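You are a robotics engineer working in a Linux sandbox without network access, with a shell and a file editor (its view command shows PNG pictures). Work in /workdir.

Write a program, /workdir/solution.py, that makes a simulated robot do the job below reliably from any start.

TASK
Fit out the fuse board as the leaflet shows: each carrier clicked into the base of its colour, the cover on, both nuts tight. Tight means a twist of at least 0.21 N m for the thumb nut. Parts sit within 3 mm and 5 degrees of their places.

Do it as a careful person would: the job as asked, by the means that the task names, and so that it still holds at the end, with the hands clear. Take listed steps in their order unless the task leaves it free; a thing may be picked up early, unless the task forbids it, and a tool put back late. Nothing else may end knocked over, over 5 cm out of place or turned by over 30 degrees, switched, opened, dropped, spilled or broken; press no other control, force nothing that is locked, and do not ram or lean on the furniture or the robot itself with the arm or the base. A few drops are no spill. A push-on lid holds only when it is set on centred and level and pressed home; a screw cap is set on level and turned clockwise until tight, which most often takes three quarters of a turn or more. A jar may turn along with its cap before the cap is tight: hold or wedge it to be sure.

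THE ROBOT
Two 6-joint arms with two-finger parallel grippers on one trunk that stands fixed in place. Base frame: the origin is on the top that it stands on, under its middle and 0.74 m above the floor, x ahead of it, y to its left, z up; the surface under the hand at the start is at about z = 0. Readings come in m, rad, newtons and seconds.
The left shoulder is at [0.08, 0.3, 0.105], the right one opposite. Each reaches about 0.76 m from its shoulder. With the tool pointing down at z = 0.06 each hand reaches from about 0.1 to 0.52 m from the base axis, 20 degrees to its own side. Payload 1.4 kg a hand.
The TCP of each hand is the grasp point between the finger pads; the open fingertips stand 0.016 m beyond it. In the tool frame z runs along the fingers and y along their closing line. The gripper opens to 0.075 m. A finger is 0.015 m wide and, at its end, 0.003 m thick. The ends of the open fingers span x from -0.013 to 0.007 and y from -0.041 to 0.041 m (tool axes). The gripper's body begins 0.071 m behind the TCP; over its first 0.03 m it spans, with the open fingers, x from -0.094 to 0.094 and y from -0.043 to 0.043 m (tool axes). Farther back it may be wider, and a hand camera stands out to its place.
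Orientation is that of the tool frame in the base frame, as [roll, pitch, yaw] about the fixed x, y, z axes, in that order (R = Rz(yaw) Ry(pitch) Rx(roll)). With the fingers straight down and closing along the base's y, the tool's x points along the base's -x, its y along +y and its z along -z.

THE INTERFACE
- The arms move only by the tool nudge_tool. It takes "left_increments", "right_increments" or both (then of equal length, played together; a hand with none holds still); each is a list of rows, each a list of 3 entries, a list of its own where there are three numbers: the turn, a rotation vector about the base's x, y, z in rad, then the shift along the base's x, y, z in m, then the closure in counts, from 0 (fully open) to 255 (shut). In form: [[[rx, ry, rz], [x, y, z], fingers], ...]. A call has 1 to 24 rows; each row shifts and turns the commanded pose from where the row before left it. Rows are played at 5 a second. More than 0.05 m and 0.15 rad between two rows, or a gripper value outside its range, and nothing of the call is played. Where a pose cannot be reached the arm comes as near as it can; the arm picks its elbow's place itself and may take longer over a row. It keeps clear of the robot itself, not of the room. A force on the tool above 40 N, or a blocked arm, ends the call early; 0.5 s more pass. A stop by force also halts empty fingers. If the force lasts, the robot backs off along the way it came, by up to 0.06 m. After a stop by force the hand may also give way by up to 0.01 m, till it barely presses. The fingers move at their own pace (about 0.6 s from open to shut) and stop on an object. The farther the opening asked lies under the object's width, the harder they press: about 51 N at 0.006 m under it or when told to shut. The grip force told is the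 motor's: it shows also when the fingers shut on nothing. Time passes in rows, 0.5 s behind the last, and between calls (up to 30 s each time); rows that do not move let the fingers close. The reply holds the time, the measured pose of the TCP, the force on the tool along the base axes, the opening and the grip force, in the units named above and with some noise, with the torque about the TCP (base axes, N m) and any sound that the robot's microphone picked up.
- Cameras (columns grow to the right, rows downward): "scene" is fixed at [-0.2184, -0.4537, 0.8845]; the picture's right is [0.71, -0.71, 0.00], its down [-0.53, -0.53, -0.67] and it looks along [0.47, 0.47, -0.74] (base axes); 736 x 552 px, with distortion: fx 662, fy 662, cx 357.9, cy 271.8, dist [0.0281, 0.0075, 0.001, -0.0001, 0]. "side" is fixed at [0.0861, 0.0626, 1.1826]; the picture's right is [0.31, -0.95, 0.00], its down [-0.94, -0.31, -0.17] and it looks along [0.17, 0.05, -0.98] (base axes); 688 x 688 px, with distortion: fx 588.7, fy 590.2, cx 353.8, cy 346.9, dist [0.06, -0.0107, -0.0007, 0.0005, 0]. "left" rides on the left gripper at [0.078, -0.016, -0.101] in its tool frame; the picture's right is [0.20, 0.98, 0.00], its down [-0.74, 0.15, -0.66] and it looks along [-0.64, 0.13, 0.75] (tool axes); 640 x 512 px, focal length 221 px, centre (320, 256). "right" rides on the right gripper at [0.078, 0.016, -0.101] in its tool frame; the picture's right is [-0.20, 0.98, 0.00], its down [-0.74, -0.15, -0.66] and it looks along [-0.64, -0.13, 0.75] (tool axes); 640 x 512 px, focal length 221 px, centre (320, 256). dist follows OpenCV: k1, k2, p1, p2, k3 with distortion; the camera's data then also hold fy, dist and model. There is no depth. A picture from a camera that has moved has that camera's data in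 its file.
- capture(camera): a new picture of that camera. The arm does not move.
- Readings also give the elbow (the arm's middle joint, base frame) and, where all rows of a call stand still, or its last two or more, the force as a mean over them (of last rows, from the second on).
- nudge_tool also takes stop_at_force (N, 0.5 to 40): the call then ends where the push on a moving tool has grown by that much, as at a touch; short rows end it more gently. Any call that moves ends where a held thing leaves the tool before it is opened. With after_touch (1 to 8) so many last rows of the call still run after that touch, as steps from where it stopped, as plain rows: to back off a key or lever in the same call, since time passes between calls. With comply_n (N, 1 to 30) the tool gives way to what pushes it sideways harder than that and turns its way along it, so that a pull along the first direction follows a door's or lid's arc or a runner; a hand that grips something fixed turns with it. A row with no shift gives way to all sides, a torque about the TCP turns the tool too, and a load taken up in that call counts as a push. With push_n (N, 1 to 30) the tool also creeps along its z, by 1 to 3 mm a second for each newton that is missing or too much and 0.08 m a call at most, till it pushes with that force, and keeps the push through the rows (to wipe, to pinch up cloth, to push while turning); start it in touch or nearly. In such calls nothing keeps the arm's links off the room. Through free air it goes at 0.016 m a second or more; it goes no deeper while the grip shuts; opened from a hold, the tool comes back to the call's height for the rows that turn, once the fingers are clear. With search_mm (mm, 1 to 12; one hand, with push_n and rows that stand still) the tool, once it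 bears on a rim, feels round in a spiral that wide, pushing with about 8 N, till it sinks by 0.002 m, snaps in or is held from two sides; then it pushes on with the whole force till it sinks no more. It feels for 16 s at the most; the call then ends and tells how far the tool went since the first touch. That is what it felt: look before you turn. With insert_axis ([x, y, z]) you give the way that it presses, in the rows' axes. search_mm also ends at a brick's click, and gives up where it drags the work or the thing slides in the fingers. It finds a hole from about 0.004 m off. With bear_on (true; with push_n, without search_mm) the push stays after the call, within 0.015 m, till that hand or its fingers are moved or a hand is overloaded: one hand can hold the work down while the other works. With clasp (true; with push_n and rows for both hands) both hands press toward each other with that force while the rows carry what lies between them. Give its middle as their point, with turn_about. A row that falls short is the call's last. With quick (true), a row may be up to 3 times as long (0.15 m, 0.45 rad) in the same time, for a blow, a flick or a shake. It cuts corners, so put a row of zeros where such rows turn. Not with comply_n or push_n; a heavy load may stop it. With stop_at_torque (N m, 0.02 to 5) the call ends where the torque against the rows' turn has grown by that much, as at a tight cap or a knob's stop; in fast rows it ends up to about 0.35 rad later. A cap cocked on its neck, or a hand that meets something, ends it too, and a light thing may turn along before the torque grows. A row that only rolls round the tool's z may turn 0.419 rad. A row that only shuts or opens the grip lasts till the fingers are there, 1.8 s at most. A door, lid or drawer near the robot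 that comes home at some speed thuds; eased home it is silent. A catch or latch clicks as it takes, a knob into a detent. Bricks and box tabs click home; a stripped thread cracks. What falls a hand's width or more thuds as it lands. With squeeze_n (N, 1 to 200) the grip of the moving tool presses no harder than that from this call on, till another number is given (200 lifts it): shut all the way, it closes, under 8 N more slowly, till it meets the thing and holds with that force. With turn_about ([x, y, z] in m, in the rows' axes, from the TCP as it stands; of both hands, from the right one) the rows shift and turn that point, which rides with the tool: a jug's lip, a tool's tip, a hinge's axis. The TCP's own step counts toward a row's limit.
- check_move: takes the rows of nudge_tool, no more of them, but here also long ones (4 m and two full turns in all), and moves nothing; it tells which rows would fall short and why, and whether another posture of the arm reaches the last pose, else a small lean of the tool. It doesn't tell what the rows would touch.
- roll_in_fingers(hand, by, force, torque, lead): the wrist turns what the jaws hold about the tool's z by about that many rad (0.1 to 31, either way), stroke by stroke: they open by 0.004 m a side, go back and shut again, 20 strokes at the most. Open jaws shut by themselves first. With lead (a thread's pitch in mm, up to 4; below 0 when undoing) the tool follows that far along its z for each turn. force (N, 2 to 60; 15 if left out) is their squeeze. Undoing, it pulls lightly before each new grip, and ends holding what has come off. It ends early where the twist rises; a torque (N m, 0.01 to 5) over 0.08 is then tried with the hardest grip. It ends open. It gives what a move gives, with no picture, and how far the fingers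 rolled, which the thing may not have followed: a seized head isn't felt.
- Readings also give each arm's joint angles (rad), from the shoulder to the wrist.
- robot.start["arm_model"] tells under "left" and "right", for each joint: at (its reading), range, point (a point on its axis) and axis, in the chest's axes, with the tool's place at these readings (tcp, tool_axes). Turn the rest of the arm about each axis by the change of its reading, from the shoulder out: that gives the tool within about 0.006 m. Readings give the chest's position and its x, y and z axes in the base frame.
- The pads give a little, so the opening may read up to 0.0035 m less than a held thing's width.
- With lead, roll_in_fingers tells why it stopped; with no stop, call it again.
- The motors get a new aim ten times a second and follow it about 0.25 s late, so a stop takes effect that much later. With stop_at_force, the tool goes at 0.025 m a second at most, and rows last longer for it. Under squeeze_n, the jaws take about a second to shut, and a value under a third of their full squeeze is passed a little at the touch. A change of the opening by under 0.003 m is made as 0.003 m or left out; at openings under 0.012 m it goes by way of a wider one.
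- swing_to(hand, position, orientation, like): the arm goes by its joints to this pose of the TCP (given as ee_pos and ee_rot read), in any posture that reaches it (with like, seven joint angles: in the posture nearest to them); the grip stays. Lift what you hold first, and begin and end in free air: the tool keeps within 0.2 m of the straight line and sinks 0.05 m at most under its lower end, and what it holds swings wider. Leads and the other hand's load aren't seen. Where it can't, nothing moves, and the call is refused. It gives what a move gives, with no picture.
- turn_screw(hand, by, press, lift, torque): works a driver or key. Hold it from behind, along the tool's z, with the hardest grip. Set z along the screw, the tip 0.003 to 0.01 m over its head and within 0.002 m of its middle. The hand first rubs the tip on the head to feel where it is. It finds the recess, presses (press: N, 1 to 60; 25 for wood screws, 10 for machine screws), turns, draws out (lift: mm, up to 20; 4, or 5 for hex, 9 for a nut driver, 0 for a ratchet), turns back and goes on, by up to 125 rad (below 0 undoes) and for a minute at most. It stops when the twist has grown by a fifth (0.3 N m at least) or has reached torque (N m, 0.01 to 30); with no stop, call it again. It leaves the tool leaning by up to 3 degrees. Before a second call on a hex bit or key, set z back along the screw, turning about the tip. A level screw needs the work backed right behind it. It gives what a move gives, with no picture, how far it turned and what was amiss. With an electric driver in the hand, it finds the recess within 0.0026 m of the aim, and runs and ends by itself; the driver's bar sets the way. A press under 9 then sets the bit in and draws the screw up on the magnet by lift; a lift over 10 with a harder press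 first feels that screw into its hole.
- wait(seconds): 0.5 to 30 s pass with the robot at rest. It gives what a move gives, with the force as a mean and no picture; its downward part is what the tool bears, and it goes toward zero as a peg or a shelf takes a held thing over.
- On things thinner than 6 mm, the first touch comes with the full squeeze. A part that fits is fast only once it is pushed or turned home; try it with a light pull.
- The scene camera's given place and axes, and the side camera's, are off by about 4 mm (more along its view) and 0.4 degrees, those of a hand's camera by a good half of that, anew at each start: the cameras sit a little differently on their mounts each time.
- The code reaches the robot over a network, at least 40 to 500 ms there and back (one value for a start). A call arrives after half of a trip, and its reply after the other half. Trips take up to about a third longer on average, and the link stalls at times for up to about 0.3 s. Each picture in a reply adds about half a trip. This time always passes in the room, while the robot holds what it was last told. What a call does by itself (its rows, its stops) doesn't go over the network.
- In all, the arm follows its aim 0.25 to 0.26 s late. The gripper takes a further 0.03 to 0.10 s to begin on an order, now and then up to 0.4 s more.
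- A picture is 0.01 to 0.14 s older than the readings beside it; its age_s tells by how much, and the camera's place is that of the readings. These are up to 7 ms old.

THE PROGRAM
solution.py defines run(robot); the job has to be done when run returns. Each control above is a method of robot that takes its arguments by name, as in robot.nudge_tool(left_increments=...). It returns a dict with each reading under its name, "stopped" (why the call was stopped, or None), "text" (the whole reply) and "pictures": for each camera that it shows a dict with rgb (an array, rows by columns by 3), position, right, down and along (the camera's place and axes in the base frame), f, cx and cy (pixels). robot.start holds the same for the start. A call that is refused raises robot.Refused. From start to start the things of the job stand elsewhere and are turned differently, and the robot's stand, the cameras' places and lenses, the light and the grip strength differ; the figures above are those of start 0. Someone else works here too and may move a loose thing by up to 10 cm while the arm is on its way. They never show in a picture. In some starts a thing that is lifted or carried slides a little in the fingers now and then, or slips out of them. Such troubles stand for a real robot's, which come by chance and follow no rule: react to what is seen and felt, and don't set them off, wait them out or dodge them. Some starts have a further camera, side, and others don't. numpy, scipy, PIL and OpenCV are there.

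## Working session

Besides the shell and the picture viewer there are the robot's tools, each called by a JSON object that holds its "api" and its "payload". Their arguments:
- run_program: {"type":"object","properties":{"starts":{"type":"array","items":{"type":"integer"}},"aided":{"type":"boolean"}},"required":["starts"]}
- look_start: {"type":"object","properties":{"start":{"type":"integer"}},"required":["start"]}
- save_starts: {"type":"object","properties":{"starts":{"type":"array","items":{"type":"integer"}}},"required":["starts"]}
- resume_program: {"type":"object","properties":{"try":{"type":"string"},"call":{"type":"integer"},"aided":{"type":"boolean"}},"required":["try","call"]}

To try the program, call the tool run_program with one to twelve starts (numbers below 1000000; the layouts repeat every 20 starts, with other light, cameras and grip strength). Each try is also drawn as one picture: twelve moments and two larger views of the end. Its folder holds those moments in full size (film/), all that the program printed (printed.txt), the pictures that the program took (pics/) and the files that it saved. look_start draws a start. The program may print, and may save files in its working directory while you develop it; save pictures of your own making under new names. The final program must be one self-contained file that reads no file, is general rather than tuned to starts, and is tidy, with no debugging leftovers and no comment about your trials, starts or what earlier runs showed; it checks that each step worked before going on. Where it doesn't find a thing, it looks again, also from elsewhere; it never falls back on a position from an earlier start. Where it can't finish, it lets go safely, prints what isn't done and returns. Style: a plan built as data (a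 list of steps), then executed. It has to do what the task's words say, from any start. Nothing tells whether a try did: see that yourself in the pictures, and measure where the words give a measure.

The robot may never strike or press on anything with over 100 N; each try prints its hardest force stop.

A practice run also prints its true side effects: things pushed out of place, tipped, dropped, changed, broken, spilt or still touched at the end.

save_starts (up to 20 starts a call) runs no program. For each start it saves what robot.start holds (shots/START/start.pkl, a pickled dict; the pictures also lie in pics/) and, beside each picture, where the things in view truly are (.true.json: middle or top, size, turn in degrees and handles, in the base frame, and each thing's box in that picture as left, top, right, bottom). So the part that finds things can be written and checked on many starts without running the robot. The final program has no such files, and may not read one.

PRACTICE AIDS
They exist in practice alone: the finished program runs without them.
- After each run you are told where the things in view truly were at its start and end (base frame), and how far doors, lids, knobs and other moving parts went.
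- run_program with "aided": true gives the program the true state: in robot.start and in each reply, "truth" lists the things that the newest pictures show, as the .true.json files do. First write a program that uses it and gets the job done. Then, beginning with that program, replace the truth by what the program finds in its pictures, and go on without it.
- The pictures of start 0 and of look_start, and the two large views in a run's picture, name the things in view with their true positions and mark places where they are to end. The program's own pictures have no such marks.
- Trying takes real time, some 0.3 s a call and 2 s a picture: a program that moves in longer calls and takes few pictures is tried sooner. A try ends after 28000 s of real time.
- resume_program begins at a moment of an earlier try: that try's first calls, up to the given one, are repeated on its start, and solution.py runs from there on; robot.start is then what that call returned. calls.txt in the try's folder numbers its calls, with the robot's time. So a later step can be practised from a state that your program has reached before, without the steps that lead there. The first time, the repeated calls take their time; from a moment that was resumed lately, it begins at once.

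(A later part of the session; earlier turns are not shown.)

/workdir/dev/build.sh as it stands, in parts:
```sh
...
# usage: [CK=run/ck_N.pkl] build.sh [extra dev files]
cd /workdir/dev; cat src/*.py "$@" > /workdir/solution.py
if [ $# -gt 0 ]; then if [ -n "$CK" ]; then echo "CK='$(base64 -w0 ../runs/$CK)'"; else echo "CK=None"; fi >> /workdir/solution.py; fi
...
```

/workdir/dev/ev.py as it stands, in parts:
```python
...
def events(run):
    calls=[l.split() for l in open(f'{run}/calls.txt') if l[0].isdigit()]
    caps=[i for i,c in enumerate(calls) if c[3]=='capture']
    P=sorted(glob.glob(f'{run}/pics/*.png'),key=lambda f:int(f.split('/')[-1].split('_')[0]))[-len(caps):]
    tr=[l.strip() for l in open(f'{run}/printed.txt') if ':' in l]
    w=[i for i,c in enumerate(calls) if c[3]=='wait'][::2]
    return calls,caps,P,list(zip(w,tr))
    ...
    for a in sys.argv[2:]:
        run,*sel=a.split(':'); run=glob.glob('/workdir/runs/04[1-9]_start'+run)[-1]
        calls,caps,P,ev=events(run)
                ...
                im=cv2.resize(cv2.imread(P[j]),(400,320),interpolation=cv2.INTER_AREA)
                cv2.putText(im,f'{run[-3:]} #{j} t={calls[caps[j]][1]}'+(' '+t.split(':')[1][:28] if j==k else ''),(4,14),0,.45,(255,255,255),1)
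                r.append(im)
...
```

View /tmp/e1.png

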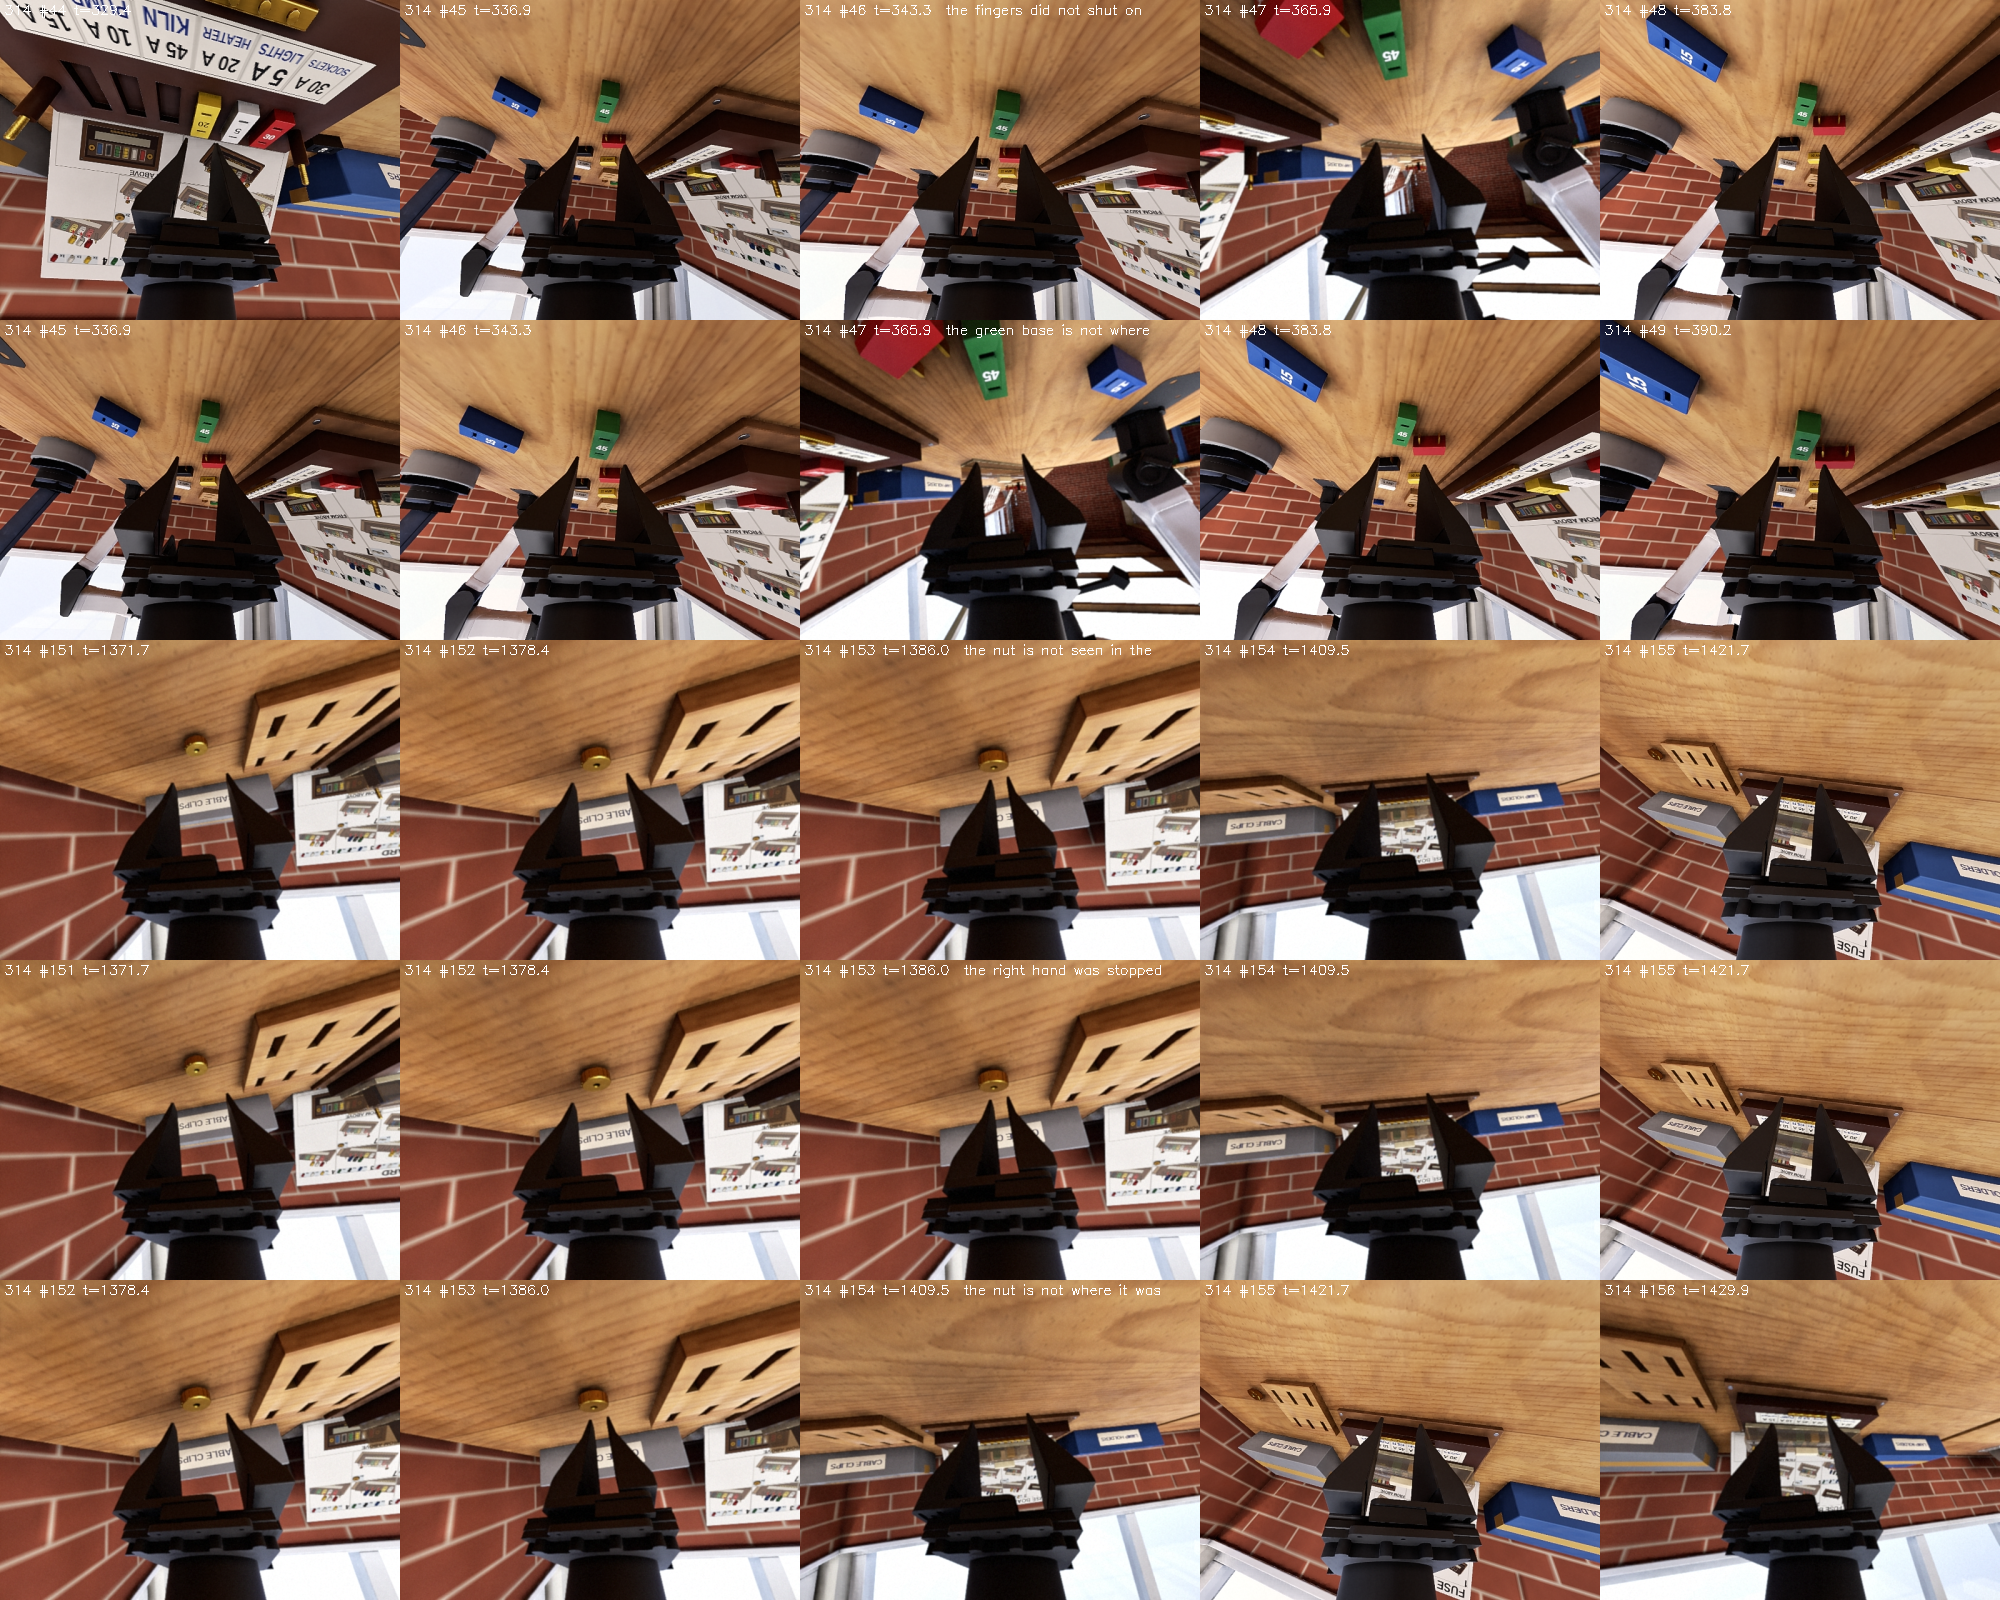

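```bash
cd /workdir/runs; cat > /workdir/dev/mo.py <<'E'
import sys; sys.path.insert(0,'/workdir/dev')
from ev import *
run=glob.glob('/workdir/runs/04[1-9]_start'+sys.argv[2])[-1]; calls,caps,P,ev=events(run); ims=[]
for j in map(int,sys.argv[3:]):
    im=cv2.resize(cv2.imread(P[j]),(480,384),interpolation=cv2.INTER_AREA); cv2.putText(im,f'#{j} t={calls[caps[j]][1]} '+P[j].split('_')[-1][0],(4,16),0,.55,(255,255,255),2); ims.append(im)
while len(ims)%4: ims.append(ims[0]*0)
cv2.imwrite(sys.argv[1],np.vstack([np.hstack(ims[i:i+4]) for i in range(0,len(ims),4)]))
E
python /workdir/dev/mo.py /tmp/f1.png 322 119 120 122 123 149 150 151 152 179 180 181 207 234 258 259 260
```

```text
(no output)
```

View /tmp/f1.png

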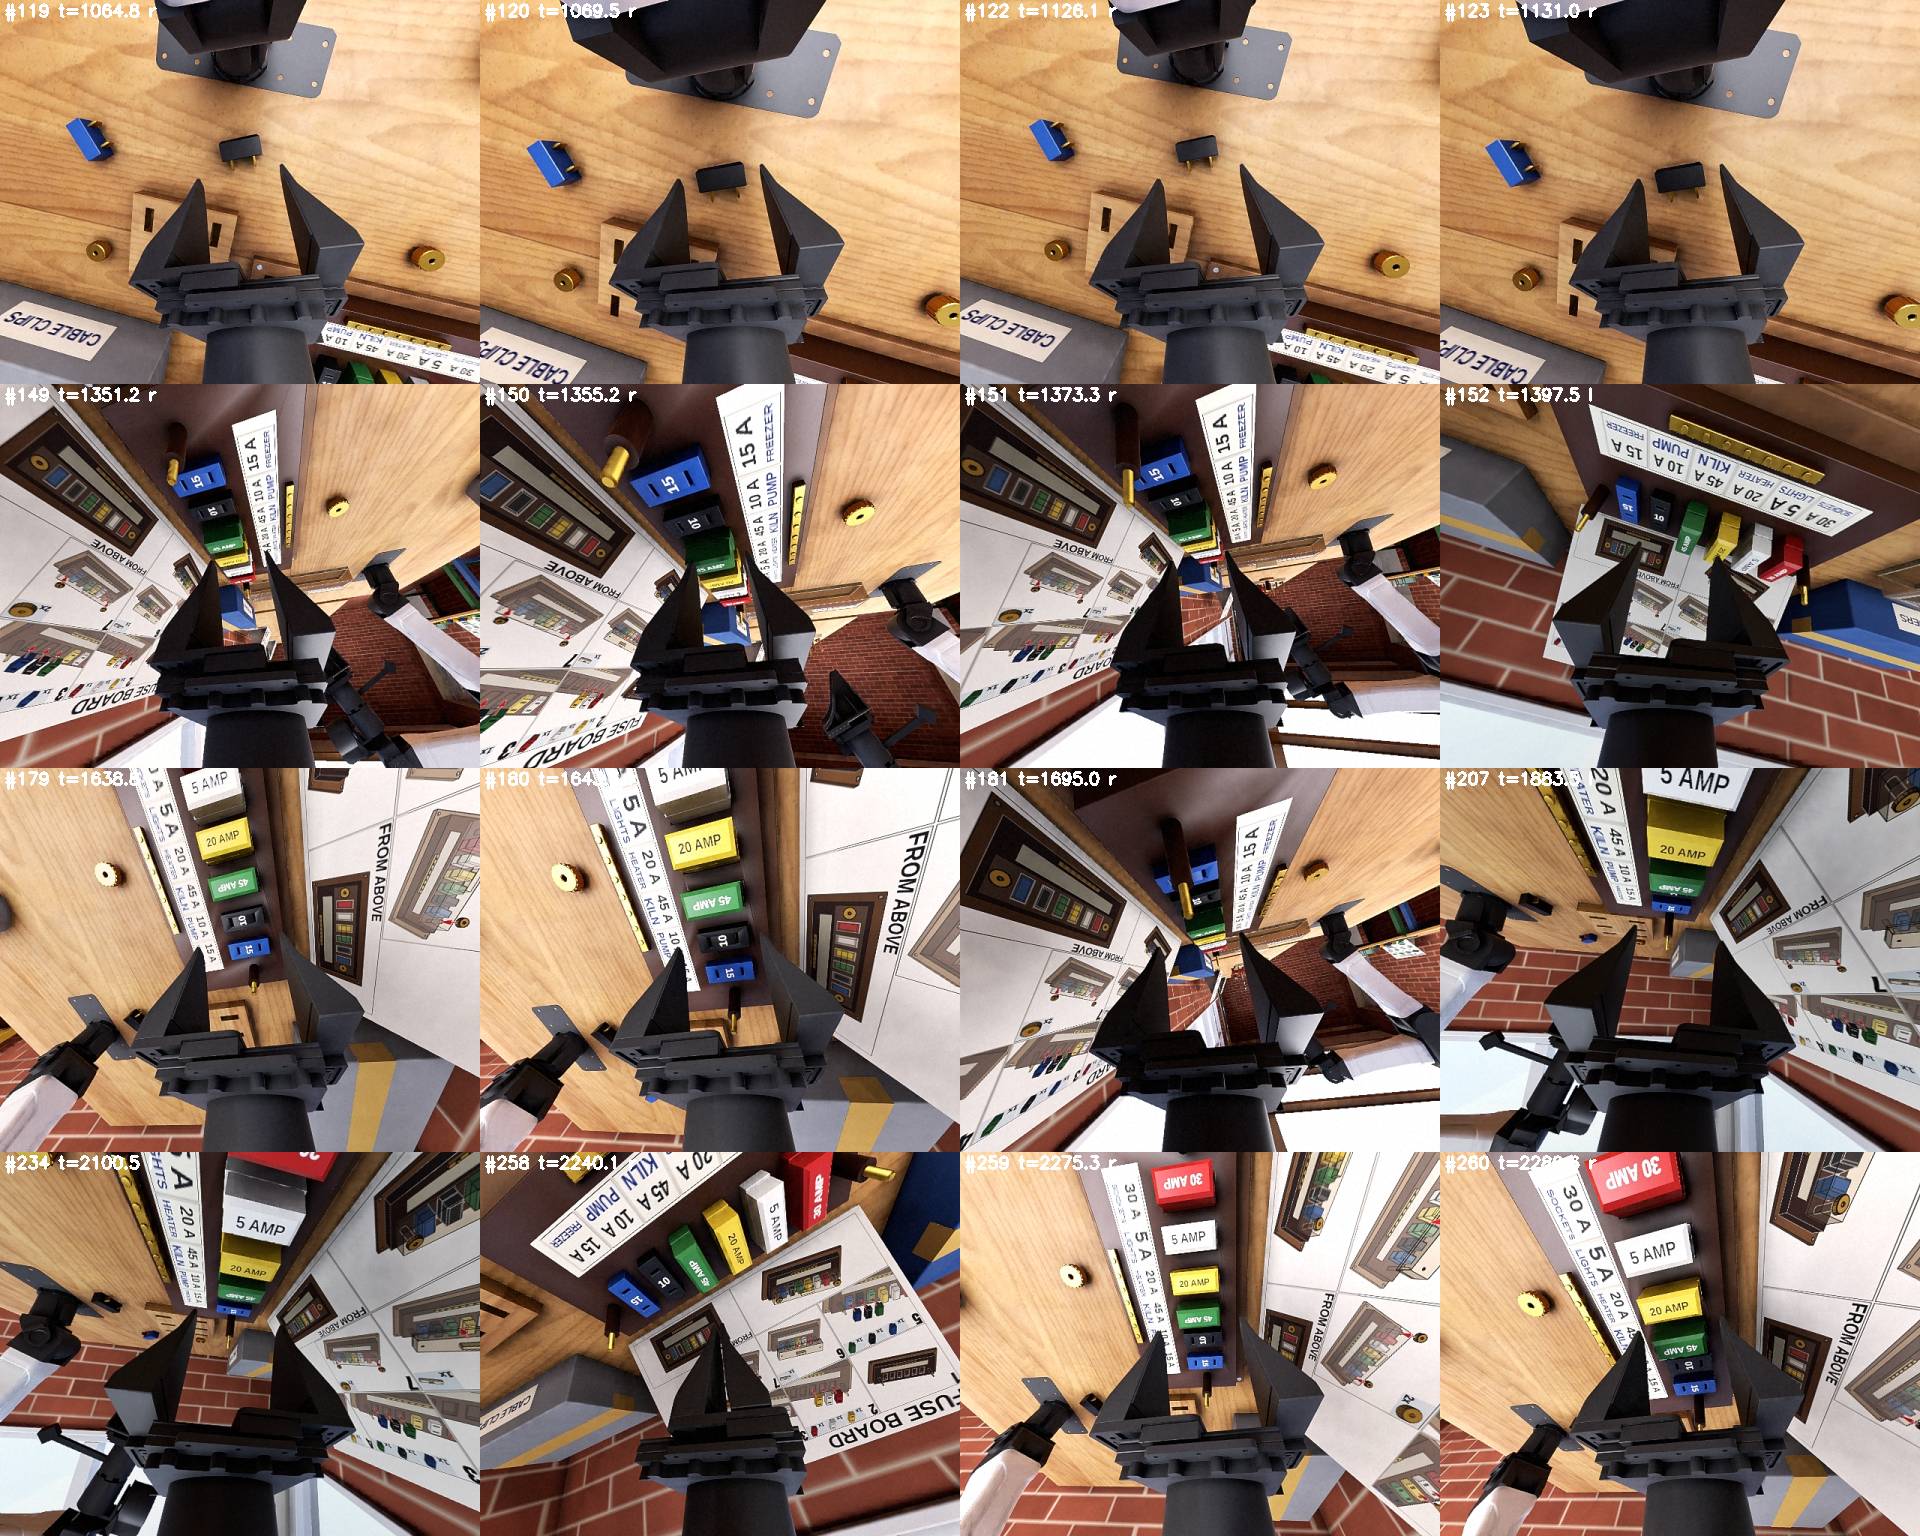

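```bash
cd /workdir/dev; ls ../runs/042_start322/pics | sed -n 1,8p; ls ../runs/042_start322/pics | grep json | head -3; cat $(ls ../runs/042_start322/pics/*.json | sed -n 20p); echo; sed -n 515,545p ../runs/042_start322/calls.txt | tr '\n' ';'; cat t_p.py | head -40; sed -n 1,58p src/d_vision.py; python mo.py /tmp/f1.png 322 115 116 117 118 121 124 125 126 127 128 129 130
```

```text
000_left.json
000_left.png
000_right.json
000_right.png
000_scene.json
000_scene.png
000_side.json
000_side.png
000_left.json
000_right.json
000_scene.json
{"position": [0.1239, -0.1389, 0.2852], "right": [-0.7793, 0.6245, 0.0522], "down": [0.4153, 0.4522, 0.7893], "along": [0.4693, 0.6368, -0.6117], "f": 221.0, "cx": 320.0, "cy": 256.0, "age_s": 0.024}
515 1069.5 s capture;516 1070.7 s nudge_tool;517 1072.4 s nudge_tool;518 1073.2 s swing_to;519 1074.0 s nudge_tool;520 1074.8 s swing_to;521 1075.6 s nudge_tool;522 1076.4 s swing_to;523 1077.6 s nudge_tool;524 1078.7 s wait;525 1079.7 s wait;526 1081.3 s nudge_tool;527 1089.2 s nudge_tool;528 1091.3 s nudge_tool;529 1091.4 s capture;530 1123.6 s nudge_tool;531 1125.2 s nudge_tool;532 1126.0 s nudge_tool;533 1126.1 s capture;534 1129.4 s nudge_tool;535 1131.0 s nudge_tool;536 1131.0 s capture;537 1132.2 s nudge_tool;538 1133.6 s nudge_tool;539 1134.4 s swing_to;540 1135.4 s nudge_tool;541 1136.5 s wait;542 1137.6 s wait;543 1139.2 s nudge_tool;544 1150.1 s nudge_tool;545 1150.2 s capture;exec(open('lib.py').read())
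exec(open('data.py').read()); exec(open('fake.py').read())
def truth_world(n):
    W=World(Fake(n)); W.calibration.board_guess=board_of(n)
    for a in W.arms: a.q=a.parked
    T=TR.truth(n); cols=json.load(open('cols.json'))[str(n)]
    for t,c in zip(T,cols):
        k={'base':BASE,'carrier':CARRIER,'nut':NUT,'cover':COVER,'holder':HOLDER}[t['name'].split()[-1]]
        P=part_pose(t) if k in(BASE,CARRIER,NUT) else shift(*t['centre'][:2])@turn('z',t['yaw']*DEG)
        W.things.append(Thing(k,{NUT:'brass',COVER:'cream',HOLDER:'dark'}.get(k,c),P,1.,np.ones(3)))
    W.unseen=NO_SOLIDS
    return W
import json
def dsc(p): return '%s%s%d:%.2f'%(p.arm.name[0]+'L'*bool(p.lean),'s' if p.grip.final else 'e' if p.grip.width>.04 else 'x',round(p.grip.pitch/DEG),p.ease) if p.arm else 'NONE'
if sys.argv[0]=='t_p.py':
  for n in map(int,sys.argv[1:]):
    W=truth_world(n); out=[]; t0=time.time()
    for st in PLAN:
        c=[t for t in W.things if t.loose and t.kind is st.kind and t.colour==st.colour]
        if not c: out.append('??'); continue
        t=c[0]; s=''
        for k in range(3):
            P=Planner(W,t,st); p=P.pick(); s+=dsc(p)
            if not p.arm: break
            e,ho=P.onward(p.arm,p.grip)
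            if e<P.GOOD:
                e2,spot=P.laying(p.arm,p.grip)
                if P.rather(e2,e): t.pose=spot; s+='_'; continue
            if ho:
                G,R=p.arm,ho.taker; G.q=W.calibration.readings_for(G.side,ho.pose@p.grip.tool); t.pose=ho.pose; w0=R.reply; R.reply={**w0,R.name+'_width':ho.opening}; G.reply={**w0,G.name+'_width':p.grip.width}
                q=W.calibration.readings_for(R.side,ho.pose@way_in(ho.grip.tool,ho.grip.up)[-1]); n_=next(('%d/%d'%(i,len(r)) for i,rm in enumerate(W.TRAVEL_ROOMS) for r in [W.route(R,q,W.obstacles(R),rm)] if r),'NOWAY')
                G.q=G.parked; R.reply=G.reply=w0; s+='>%d@%d,%d,%d[%s]'%(round(ho.grip.pitch/DEG),*(ho.pose[:3,3]*100),n_)
            break
        if not p.arm: s+=str(t.pose[:2,3].round(2))
        out.append(s); t.pose=st.places(W)[0]; t.loose=False
    print(n,'%.0fs'%(time.time()-t0),' '.join(out[6:]),flush=True)

# ---------------------------------------------------------------------------- pictures

def camera_pose(picture):
    pose = shift(*picture['position'])
    u, _, vt = np.linalg.svd(np.array([picture['right'], picture['down'], picture['along']]).T)
    pose[:3, :3] = u @ vt
    return pose


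def sample(image, pixels):
    """The image's values at these pixels (an array of any shape), zero outside it."""
    flat = pixels.reshape(-1, 2).astype(np.float32)
    padded = np.resize(flat, (len(flat) // 1024 + 1, 1024, 2))
    values = cv2.remap(image, padded, None, cv2.INTER_LINEAR)
    return values.reshape((-1,) + image.shape[2:])[:len(flat)].reshape(pixels.shape[:-1] + image.shape[2:])


class View:
    """A picture, the pose of its camera, and what stands in the camera's way (in the camera's frame)."""

    def __init__(self, picture, pose, own_solids=NO_SOLIDS):
        self.picture, self.pose, self.own_solids = picture, pose, own_solids
        self.focal = np.array([picture['f'], picture.get('fy', picture['f'])], float)
        self.centre = np.array([picture['cx'], picture['cy']]) - 0.5
        self.size = np.array(np.shape(picture['rgb'])[1::-1])

    def rgb(self):
        rgb = np.asarray(self.picture['rgb'], np.float32)
        if self.picture.get('dist') is None:
            return rgb
        matrix = np.diag([*self.focal, 1.0])
        matrix[:2, 2] = self.centre
        return cv2.undistort(rgb, matrix, np.array(self.picture['dist'], float))

    def project(self, points):
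        """Pixels for points of the camera's frame."""
        return points[..., :2] / np.maximum(points[..., 2:], 1e-4) * self.focal + self.centre

    def pixels(self, points):
        return self.project(put(inv(self.pose), points))

    def rays(self, pixels):
        plane = (pixels - self.centre) / self.focal
        return np.concatenate([plane, np.ones_like(plane[..., :1])], -1) @ self.pose[:3, :3].T

    def on_level(self, pixels, z):
        rays, eye = self.rays(pixels), self.pose[:3, 3]
        return eye + rays * (z - eye[2]) / np.minimum(rays[..., 2:], -1e-6)

    def shows(self, points, solids=NO_SOLIDS):
        """Which of these points lie in the picture with nothing in front of them."""
        local = put(inv(self.pose), points)
        pixels = self.project(local)
        shown = (local[:, 2] > 0.02) & (pixels > 4).all(1) & (pixels < self.size - 5).all(1)
        shown[shown] = ~hidden(np.zeros(3), local[shown], join(self.own_solids, moved(inv(self.pose), solids)))
        return shown
```

View /tmp/f1.png

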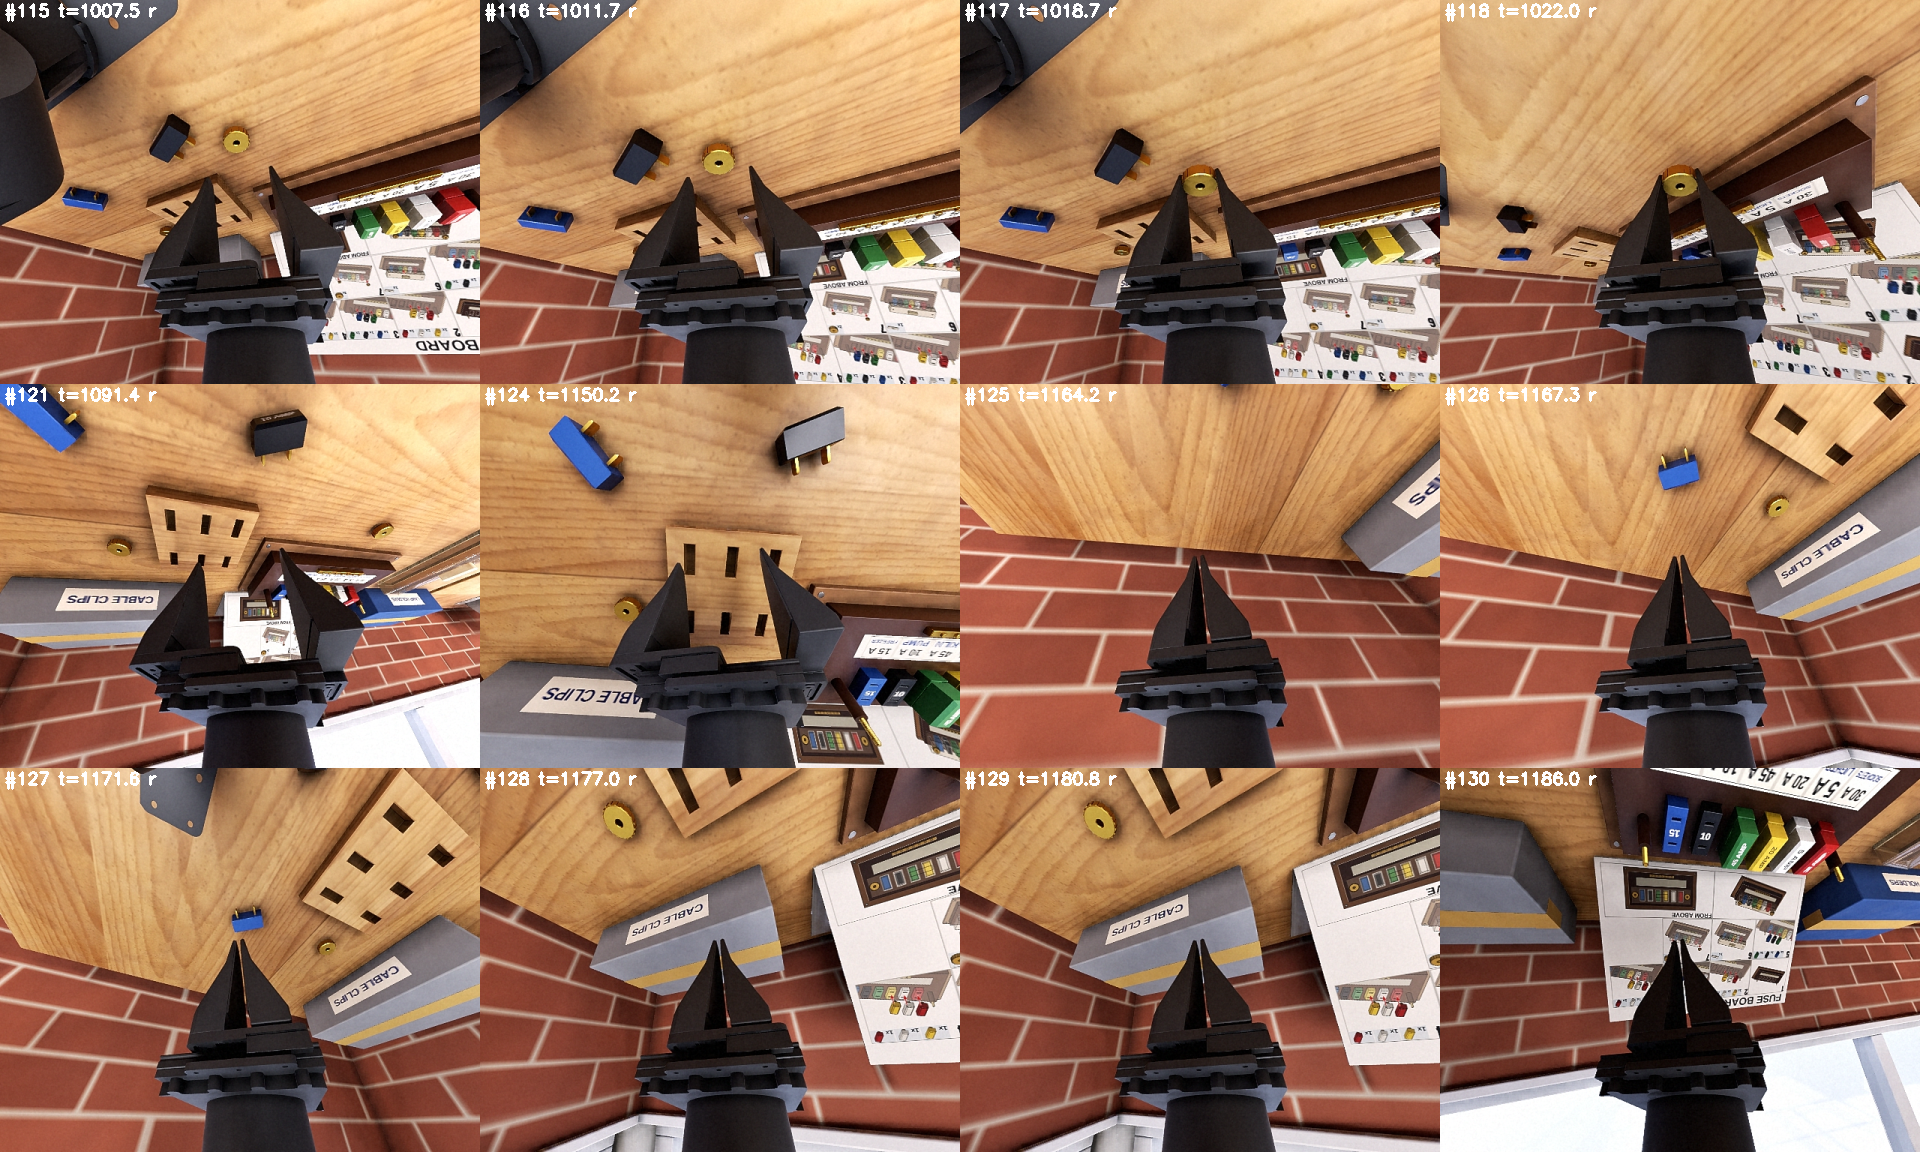

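```bash
cd /workdir/dev; for r in ../runs/*start{2,22,42,62,82,102,122,142,162,182,202,222,242}; do [ -f $r/out.txt ] && { echo $r; grep -A9 "== the black carrier" $r/out.txt | cut -c1-150; }; done 2>/dev/null | tail -36; sed -n 1,150p src/j_planning.py; grep -n "UPPER_ARM" -B1 -A3 src/b_robot.py
```

```text
   [597 1162s] right hand out of reach, approached as far as the arm can: row 4 (row 4: the arm would meet the robot's body; short by 0.004 m and 0.0 
!!the black carrier: the right hand was stopped
line 2181, in attempt <line 2196, in fit <line 2046, in click <line 2002, in enter <line 2291, in fetch <line 1798, in fetch <line 1809, in take <line
== the black carrier t=1168 call 602 cpu 333
  pick black carrier [ 0.158 -0.283  0.012] re-30:0.07
  pick black carrier [ 0.158 -0.283  0.012] re-30:0.27
  loca 611#142 bf0 s0.75 c1.00 n115 [ 0.1576 -0.2831  0.0122] rrier [0.173, -0.276, 0.011] y-157.0 t90
   [614 1226s] right hand out of reach, approached as far as the arm can: row 4 (row 4: the arm would meet the robot's body; short by 0.005 m and 0.0 
!!the black carrier: the right hand was stopped
line 2181, in attempt <line 2196, in fit <line 2046, in click <line 2002, in enter <line 2291, in fetch <line 1798, in fetch <line 1809, in take <line
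== the blue carrier t=1232 call 619 cpu 385
  pick blue carrier [ 0.18  -0.479  0.007] re12:0.72
  loca 626#144 bf0 s0.71 c0.98 n140 [ 0.1788 -0.4815  0.013 ] rrier [0.193, -0.467, 0.011] y-53.0 t90
../runs/037_start242
../runs/040_start242
== the black carrier t=1103 call 523 cpu 339
  pick black carrier [ 0.156 -0.29   0.011] rLe-30:0.06
  pick nut [ 0.198 -0.213  0.008] rs12:0.97
  loca 530#125 bf1 s0.88 c0.99 n79 [ 0.1973 -0.2154  0.0085] b nut [0.203, -0.211, 0.008] y-160.0 t0
  meas 537#126 bf1 85/85/84 hold [-0.14  0.16 -0.8   0.41 -0.02 -0.07] w28.9 rel [-231.6 -163.1   37.4] b nut [0.201, -0.213, 0.037] y-160.0 t0
  meas 539#127 bf1 88/88/88 hold [-0.25  0.03 -0.72 -0.05 -0.08 -0.01] w28.9 rel [-190.2   14.    44.8] b nut [0.242, -0.036, 0.045] y-108.0 t0
  pick black carrier [ 0.161 -0.283  0.011] re-30:0.13
  loca 549#129 bf0 s0.78 c1.00 n148 [ 0.1584 -0.2835  0.0134] rrier [0.173, -0.276, 0.011] y-157.0 t90
   [551 1208s] right hand out of reach, approached as far as the arm can: row 4 (row 4: the arm would meet the robot's body; short by 0.006 m and 0.0 
   [553 1210s] right hand out of reach, approached as far as the arm can: row 1 (row 1: the arm would meet the robot's body; short by 0.007 m and 0.0 
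--
== the black carrier t=1290 call 595 cpu 432
  meas 600#139 bf1 85/84/85 hold [ 1.13  0.46  0.01 -0.33 -0.89 -0.4 ] w21.1 rel [ -1.4 -58.8 110.8] rrier [0.433, -0.109, 0.103] y90.0 t1
  meas 604#140 bf1 82/83/83 hold [ 0.47  0.22  1.26 -0.21 -0.3  -0.23] w21.1 rel [  1.5 -60.1  83.7] rrier [0.435, -0.109, 0.076] y90.0 t8
  offs 1.2 4.7 0.2
  offs 1.2 4.7 0.2
   [609 1320s] heard: snap
  loca 613#141 bf1 s0.78 c0.88 n109 [ 0.4295 -0.1238  0.0668] rrier [0.433, -0.109, 0.062] y90.0 t0
  offs 2.0 -0.6 5.2
  loca 615#142 bf1 s0.91 c0.87 n131 [ 0.4304 -0.123   0.0698] rrier [0.433, -0.109, 0.062] y90.0 t0
  offs 0.7 2.4 0.6


# ---------------------------------------------------------------------------- choosing grips

@dataclass(eq=False)
class Grip:
    """A way to hold a thing, in the thing's frame: the tool's pose over one of its faces.

    In a final grip the thing can be fitted; one that passes on leaves room for the other hand's final grip.
    """
    face: np.ndarray
    pitch: float
    tool: np.ndarray
    depth: float
    width: float
    final: bool
    passes_on: bool

    @property
    def up(self):
        return self.face[:3, 2]

    def leaning(self, angle):
        """The tool's pose if it comes leaning to one side; the thing lines up as the fingers shut."""
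        pad, rise = put(self.tool, PAD), self.width / 2 * abs(angle)
        return along(pad + rise * self.up) @ twist(np.r_[0, 0, 0, angle * self.face[:3, 0]]) @ along(-pad) @ self.tool


def grips_over(face, top, depth, width, final=True, passes_on=False):
    """Grips at all pitches. A face has z outward and y along the closing line; the fingertips reach so deep under its top."""
    for pitch in np.arange(-36, 61, 6) * DEG:
        tool = tool_down(0, pitch)
        pad, *tips = put(tool, [PAD, (-FINGER_FRONT, 0, 0.016), (FINGER_FRONT, 0, 0.016)])
        tool = face @ shift(-pad[0], 0, top - depth - min(tip[2] for tip in tips)) @ tool
        yield Grip(face, pitch, tool, depth, width, final, passes_on)


def block_grips(size, depth_from_top):
    """By the sides (near one end if need be), by the ends or, with a finger between the blades, by the top and the bottom."""
    for face in twist(np.c_[np.zeros((24, 3)), Rotation.create_group('O').as_rotvec()]).round():
        _, width, height = abs(size @ face[:3, :3])
        from_top, (by_ends, by_sides, _) = face[2, 2] == 1, face[:3, 1] != 0
        if by_ends or by_sides:
            yield from grips_over(face, height / 2, depth_from_top if from_top else 0.0175, width,
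                                  from_top and by_sides, by_ends and not from_top)
        if by_sides and face[0, 0]:
            for end in (-0.017, 0.017):
                yield from grips_over(face @ shift(end), height / 2, 0.01, width, False)
        if face[2, 1] and face[1, 2]:
            for depth in (0.014, 0.009):
                yield from (grip for grip in grips_over(face, height / 2, depth, width, False) if grip.pitch >= 0)


HALF_TURNS = turn('z', np.array([0, np.pi]))
ALL_ROUND = turn('z', np.arange(0, 360, 15) * DEG)
GRIPS = {
    BASE: list(block_grips(BASE_SIZE, 0.012)),
    CARRIER: list(block_grips(CARRIER_SIZE, 0.0175)),
    NUT: [grip for face in ALL_ROUND for grip in grips_over(face, NUT_HEIGHT / 2, 0.0125, 2 * NUT_RADIUS)],
    COVER: [grip for face in HALF_TURNS @ turn('z', np.pi / 2) for grip in grips_over(face, HANDLE[2][1], 0.014, 2 * HANDLE[0][1])],
}


@dataclass
class Pick:
    """How to take a thing, and how easy that is: 1 with room and reach to spare, 0 with none."""
    ease: float
    arm: Arm = None
    grip: Grip = None
    lean: float = None
    opening: float = None


@dataclass
class HandOver:
    """Where and how the other hand takes the thing over."""
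    pose: np.ndarray
    taker: Arm
    grip: Grip
    opening: float


def way_in(tool, up, rises=(0.005, 0.017, 0.03, 0.03, 0.025), backs=(0, 0, 0, 0.02, 0.05)):
    """The tool's poses on its way to a grip, from just short of it out to where the hand first looks."""
    lifts = along(np.array(rises)[:, None] * np.array(up)[..., None, :])
    return lifts @ tool[..., None, :, :] @ shift(z=-np.array(backs))


def way_down(tool, height):
    """The tool's poses on the way down to where it sets a thing, from just short of that up to this height."""
    return way_in(tool, (0, 0, 1), np.linspace(0.005, height, 3), (0, 0, 0))


class Planner:
    """Finds how a thing can get to its place: in one grip, by way of the other hand, or laid down on the way."""
    SPARE_ROOM = 0.008
    SPARE_SLACK = 0.2
    GOOD = 0.5
    LEAST = 0.1

    def __init__(self, world, thing, step=None, mishaps=()):
        self.world, self.thing, self.step, self.mishaps = world, thing, step, mishaps
        self.grips = GRIPS[thing.kind]
        self.solids = {arm: world.obstacles(arm, [thing], world.other(arm).parked) for arm in world.arms}
        for name in ('final_ease', 'onward', 'ease_from_spot'):
            setattr(self, name, functools.cache(getattr(self, name)))

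    def reach(self, arm, paths):
        """The readings along paths of tool poses, and how easily the arm reaches them."""
        q = self.world.calibration.readings_for(arm.side, paths)
        return q, np.minimum(slack(q).min(-1) / self.SPARE_SLACK, 1)

    def space(self, arm, q, opening, spare=SPARE_ROOM):
        return ramp(self.world.room(arm, q, self.solids[arm], opening).min(), -0.003, spare)

    def opening_for(self, arm, q, grip):
        """The ease of taking a thing along these readings, and the opening that is best for it."""
        best = -np.inf, None
        for opening in np.minimum(grip.width + np.array([0.022, 0.016, 0.011]), FULL_OPENING):
            ease = min((opening - grip.width) / 0.018, 1)
            if ease > best[0]:
                best = max(best, (min(ease, self.space(arm, q, opening)), opening), key=first)
        return best

    def fitting_eases(self, arm, tool, width):
        """For each of the ways round that the thing may sit, how easily an arm fits it with its tool so on it."""
        q, reach = self.reach(arm, way_down(self.step.places(self.world) @ tool, self.step.hover))
        return np.array([min(ease, self.space(arm, path, width + 0.004, spare=0.004)) if ease > 0 else 0
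                         for path, ease in zip(q, reach)])

    def final_ease(self, arm, pitch):
        """How easily an arm fits the thing, held at this pitch; it sees best at a moderate one."""
        grip = next(grip for grip in self.grips if grip.final and grip.pitch == pitch)
        sight = (1 - 0.5 * abs(pitch - 20 * DEG)) * ramp(pitch, 66 * DEG, 36 * DEG)
        return sight * self.fitting_eases(arm, grip.tool, grip.width).max()

    def onward(self, arm, grip):
        """How easily the thing gets to its place from this grip, and the hand-over that it takes for that."""
        best = self.final_ease(arm, grip.pitch) if grip.final else 0, None
        if grip.passes_on:
            taker = self.world.other(arm)
            finals = [(self.final_ease(taker, final.pitch), final) for final in self.grips if final.final]
            for ease, final in sorted(finals, key=first, reverse=True)[:8]:
                if ease > best[0] + 0.1:
                    meeting_ease, hand_over = self.meeting(arm, grip, taker, final)
                    best = max(best, (0.95 * min(ease, meeting_ease), hand_over), key=first)
        return best

    def meeting(self, giver, given, taker, taken):
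        """The best place in the air for one hand to take the thing from the other."""
19-PAD = (0, 0, 0.012)
20:UPPER_ARM = box((-0.036, 0.036), (-0.042, 0.042), (-0.036, 0.30))
21-PALM = (-0.094, 0.012), (-0.043, 0.043), (-0.10, -0.071)
22-
23-
--
131-    links = link_poses(side, q)
132:    return join(moved(links[1], UPPER_ARM),
133-                moved(links[2], box((-0.10, -0.02), (-0.042, 0.042), (-0.04, 0.28))),
134-                moved(links[3], box((-0.08, 0.03), (-0.04, 0.04), (-0.03, 0.11))),
135-                moved(links[6] @ seat, join(hand_solids(opening), wrist_solids(side))))
```

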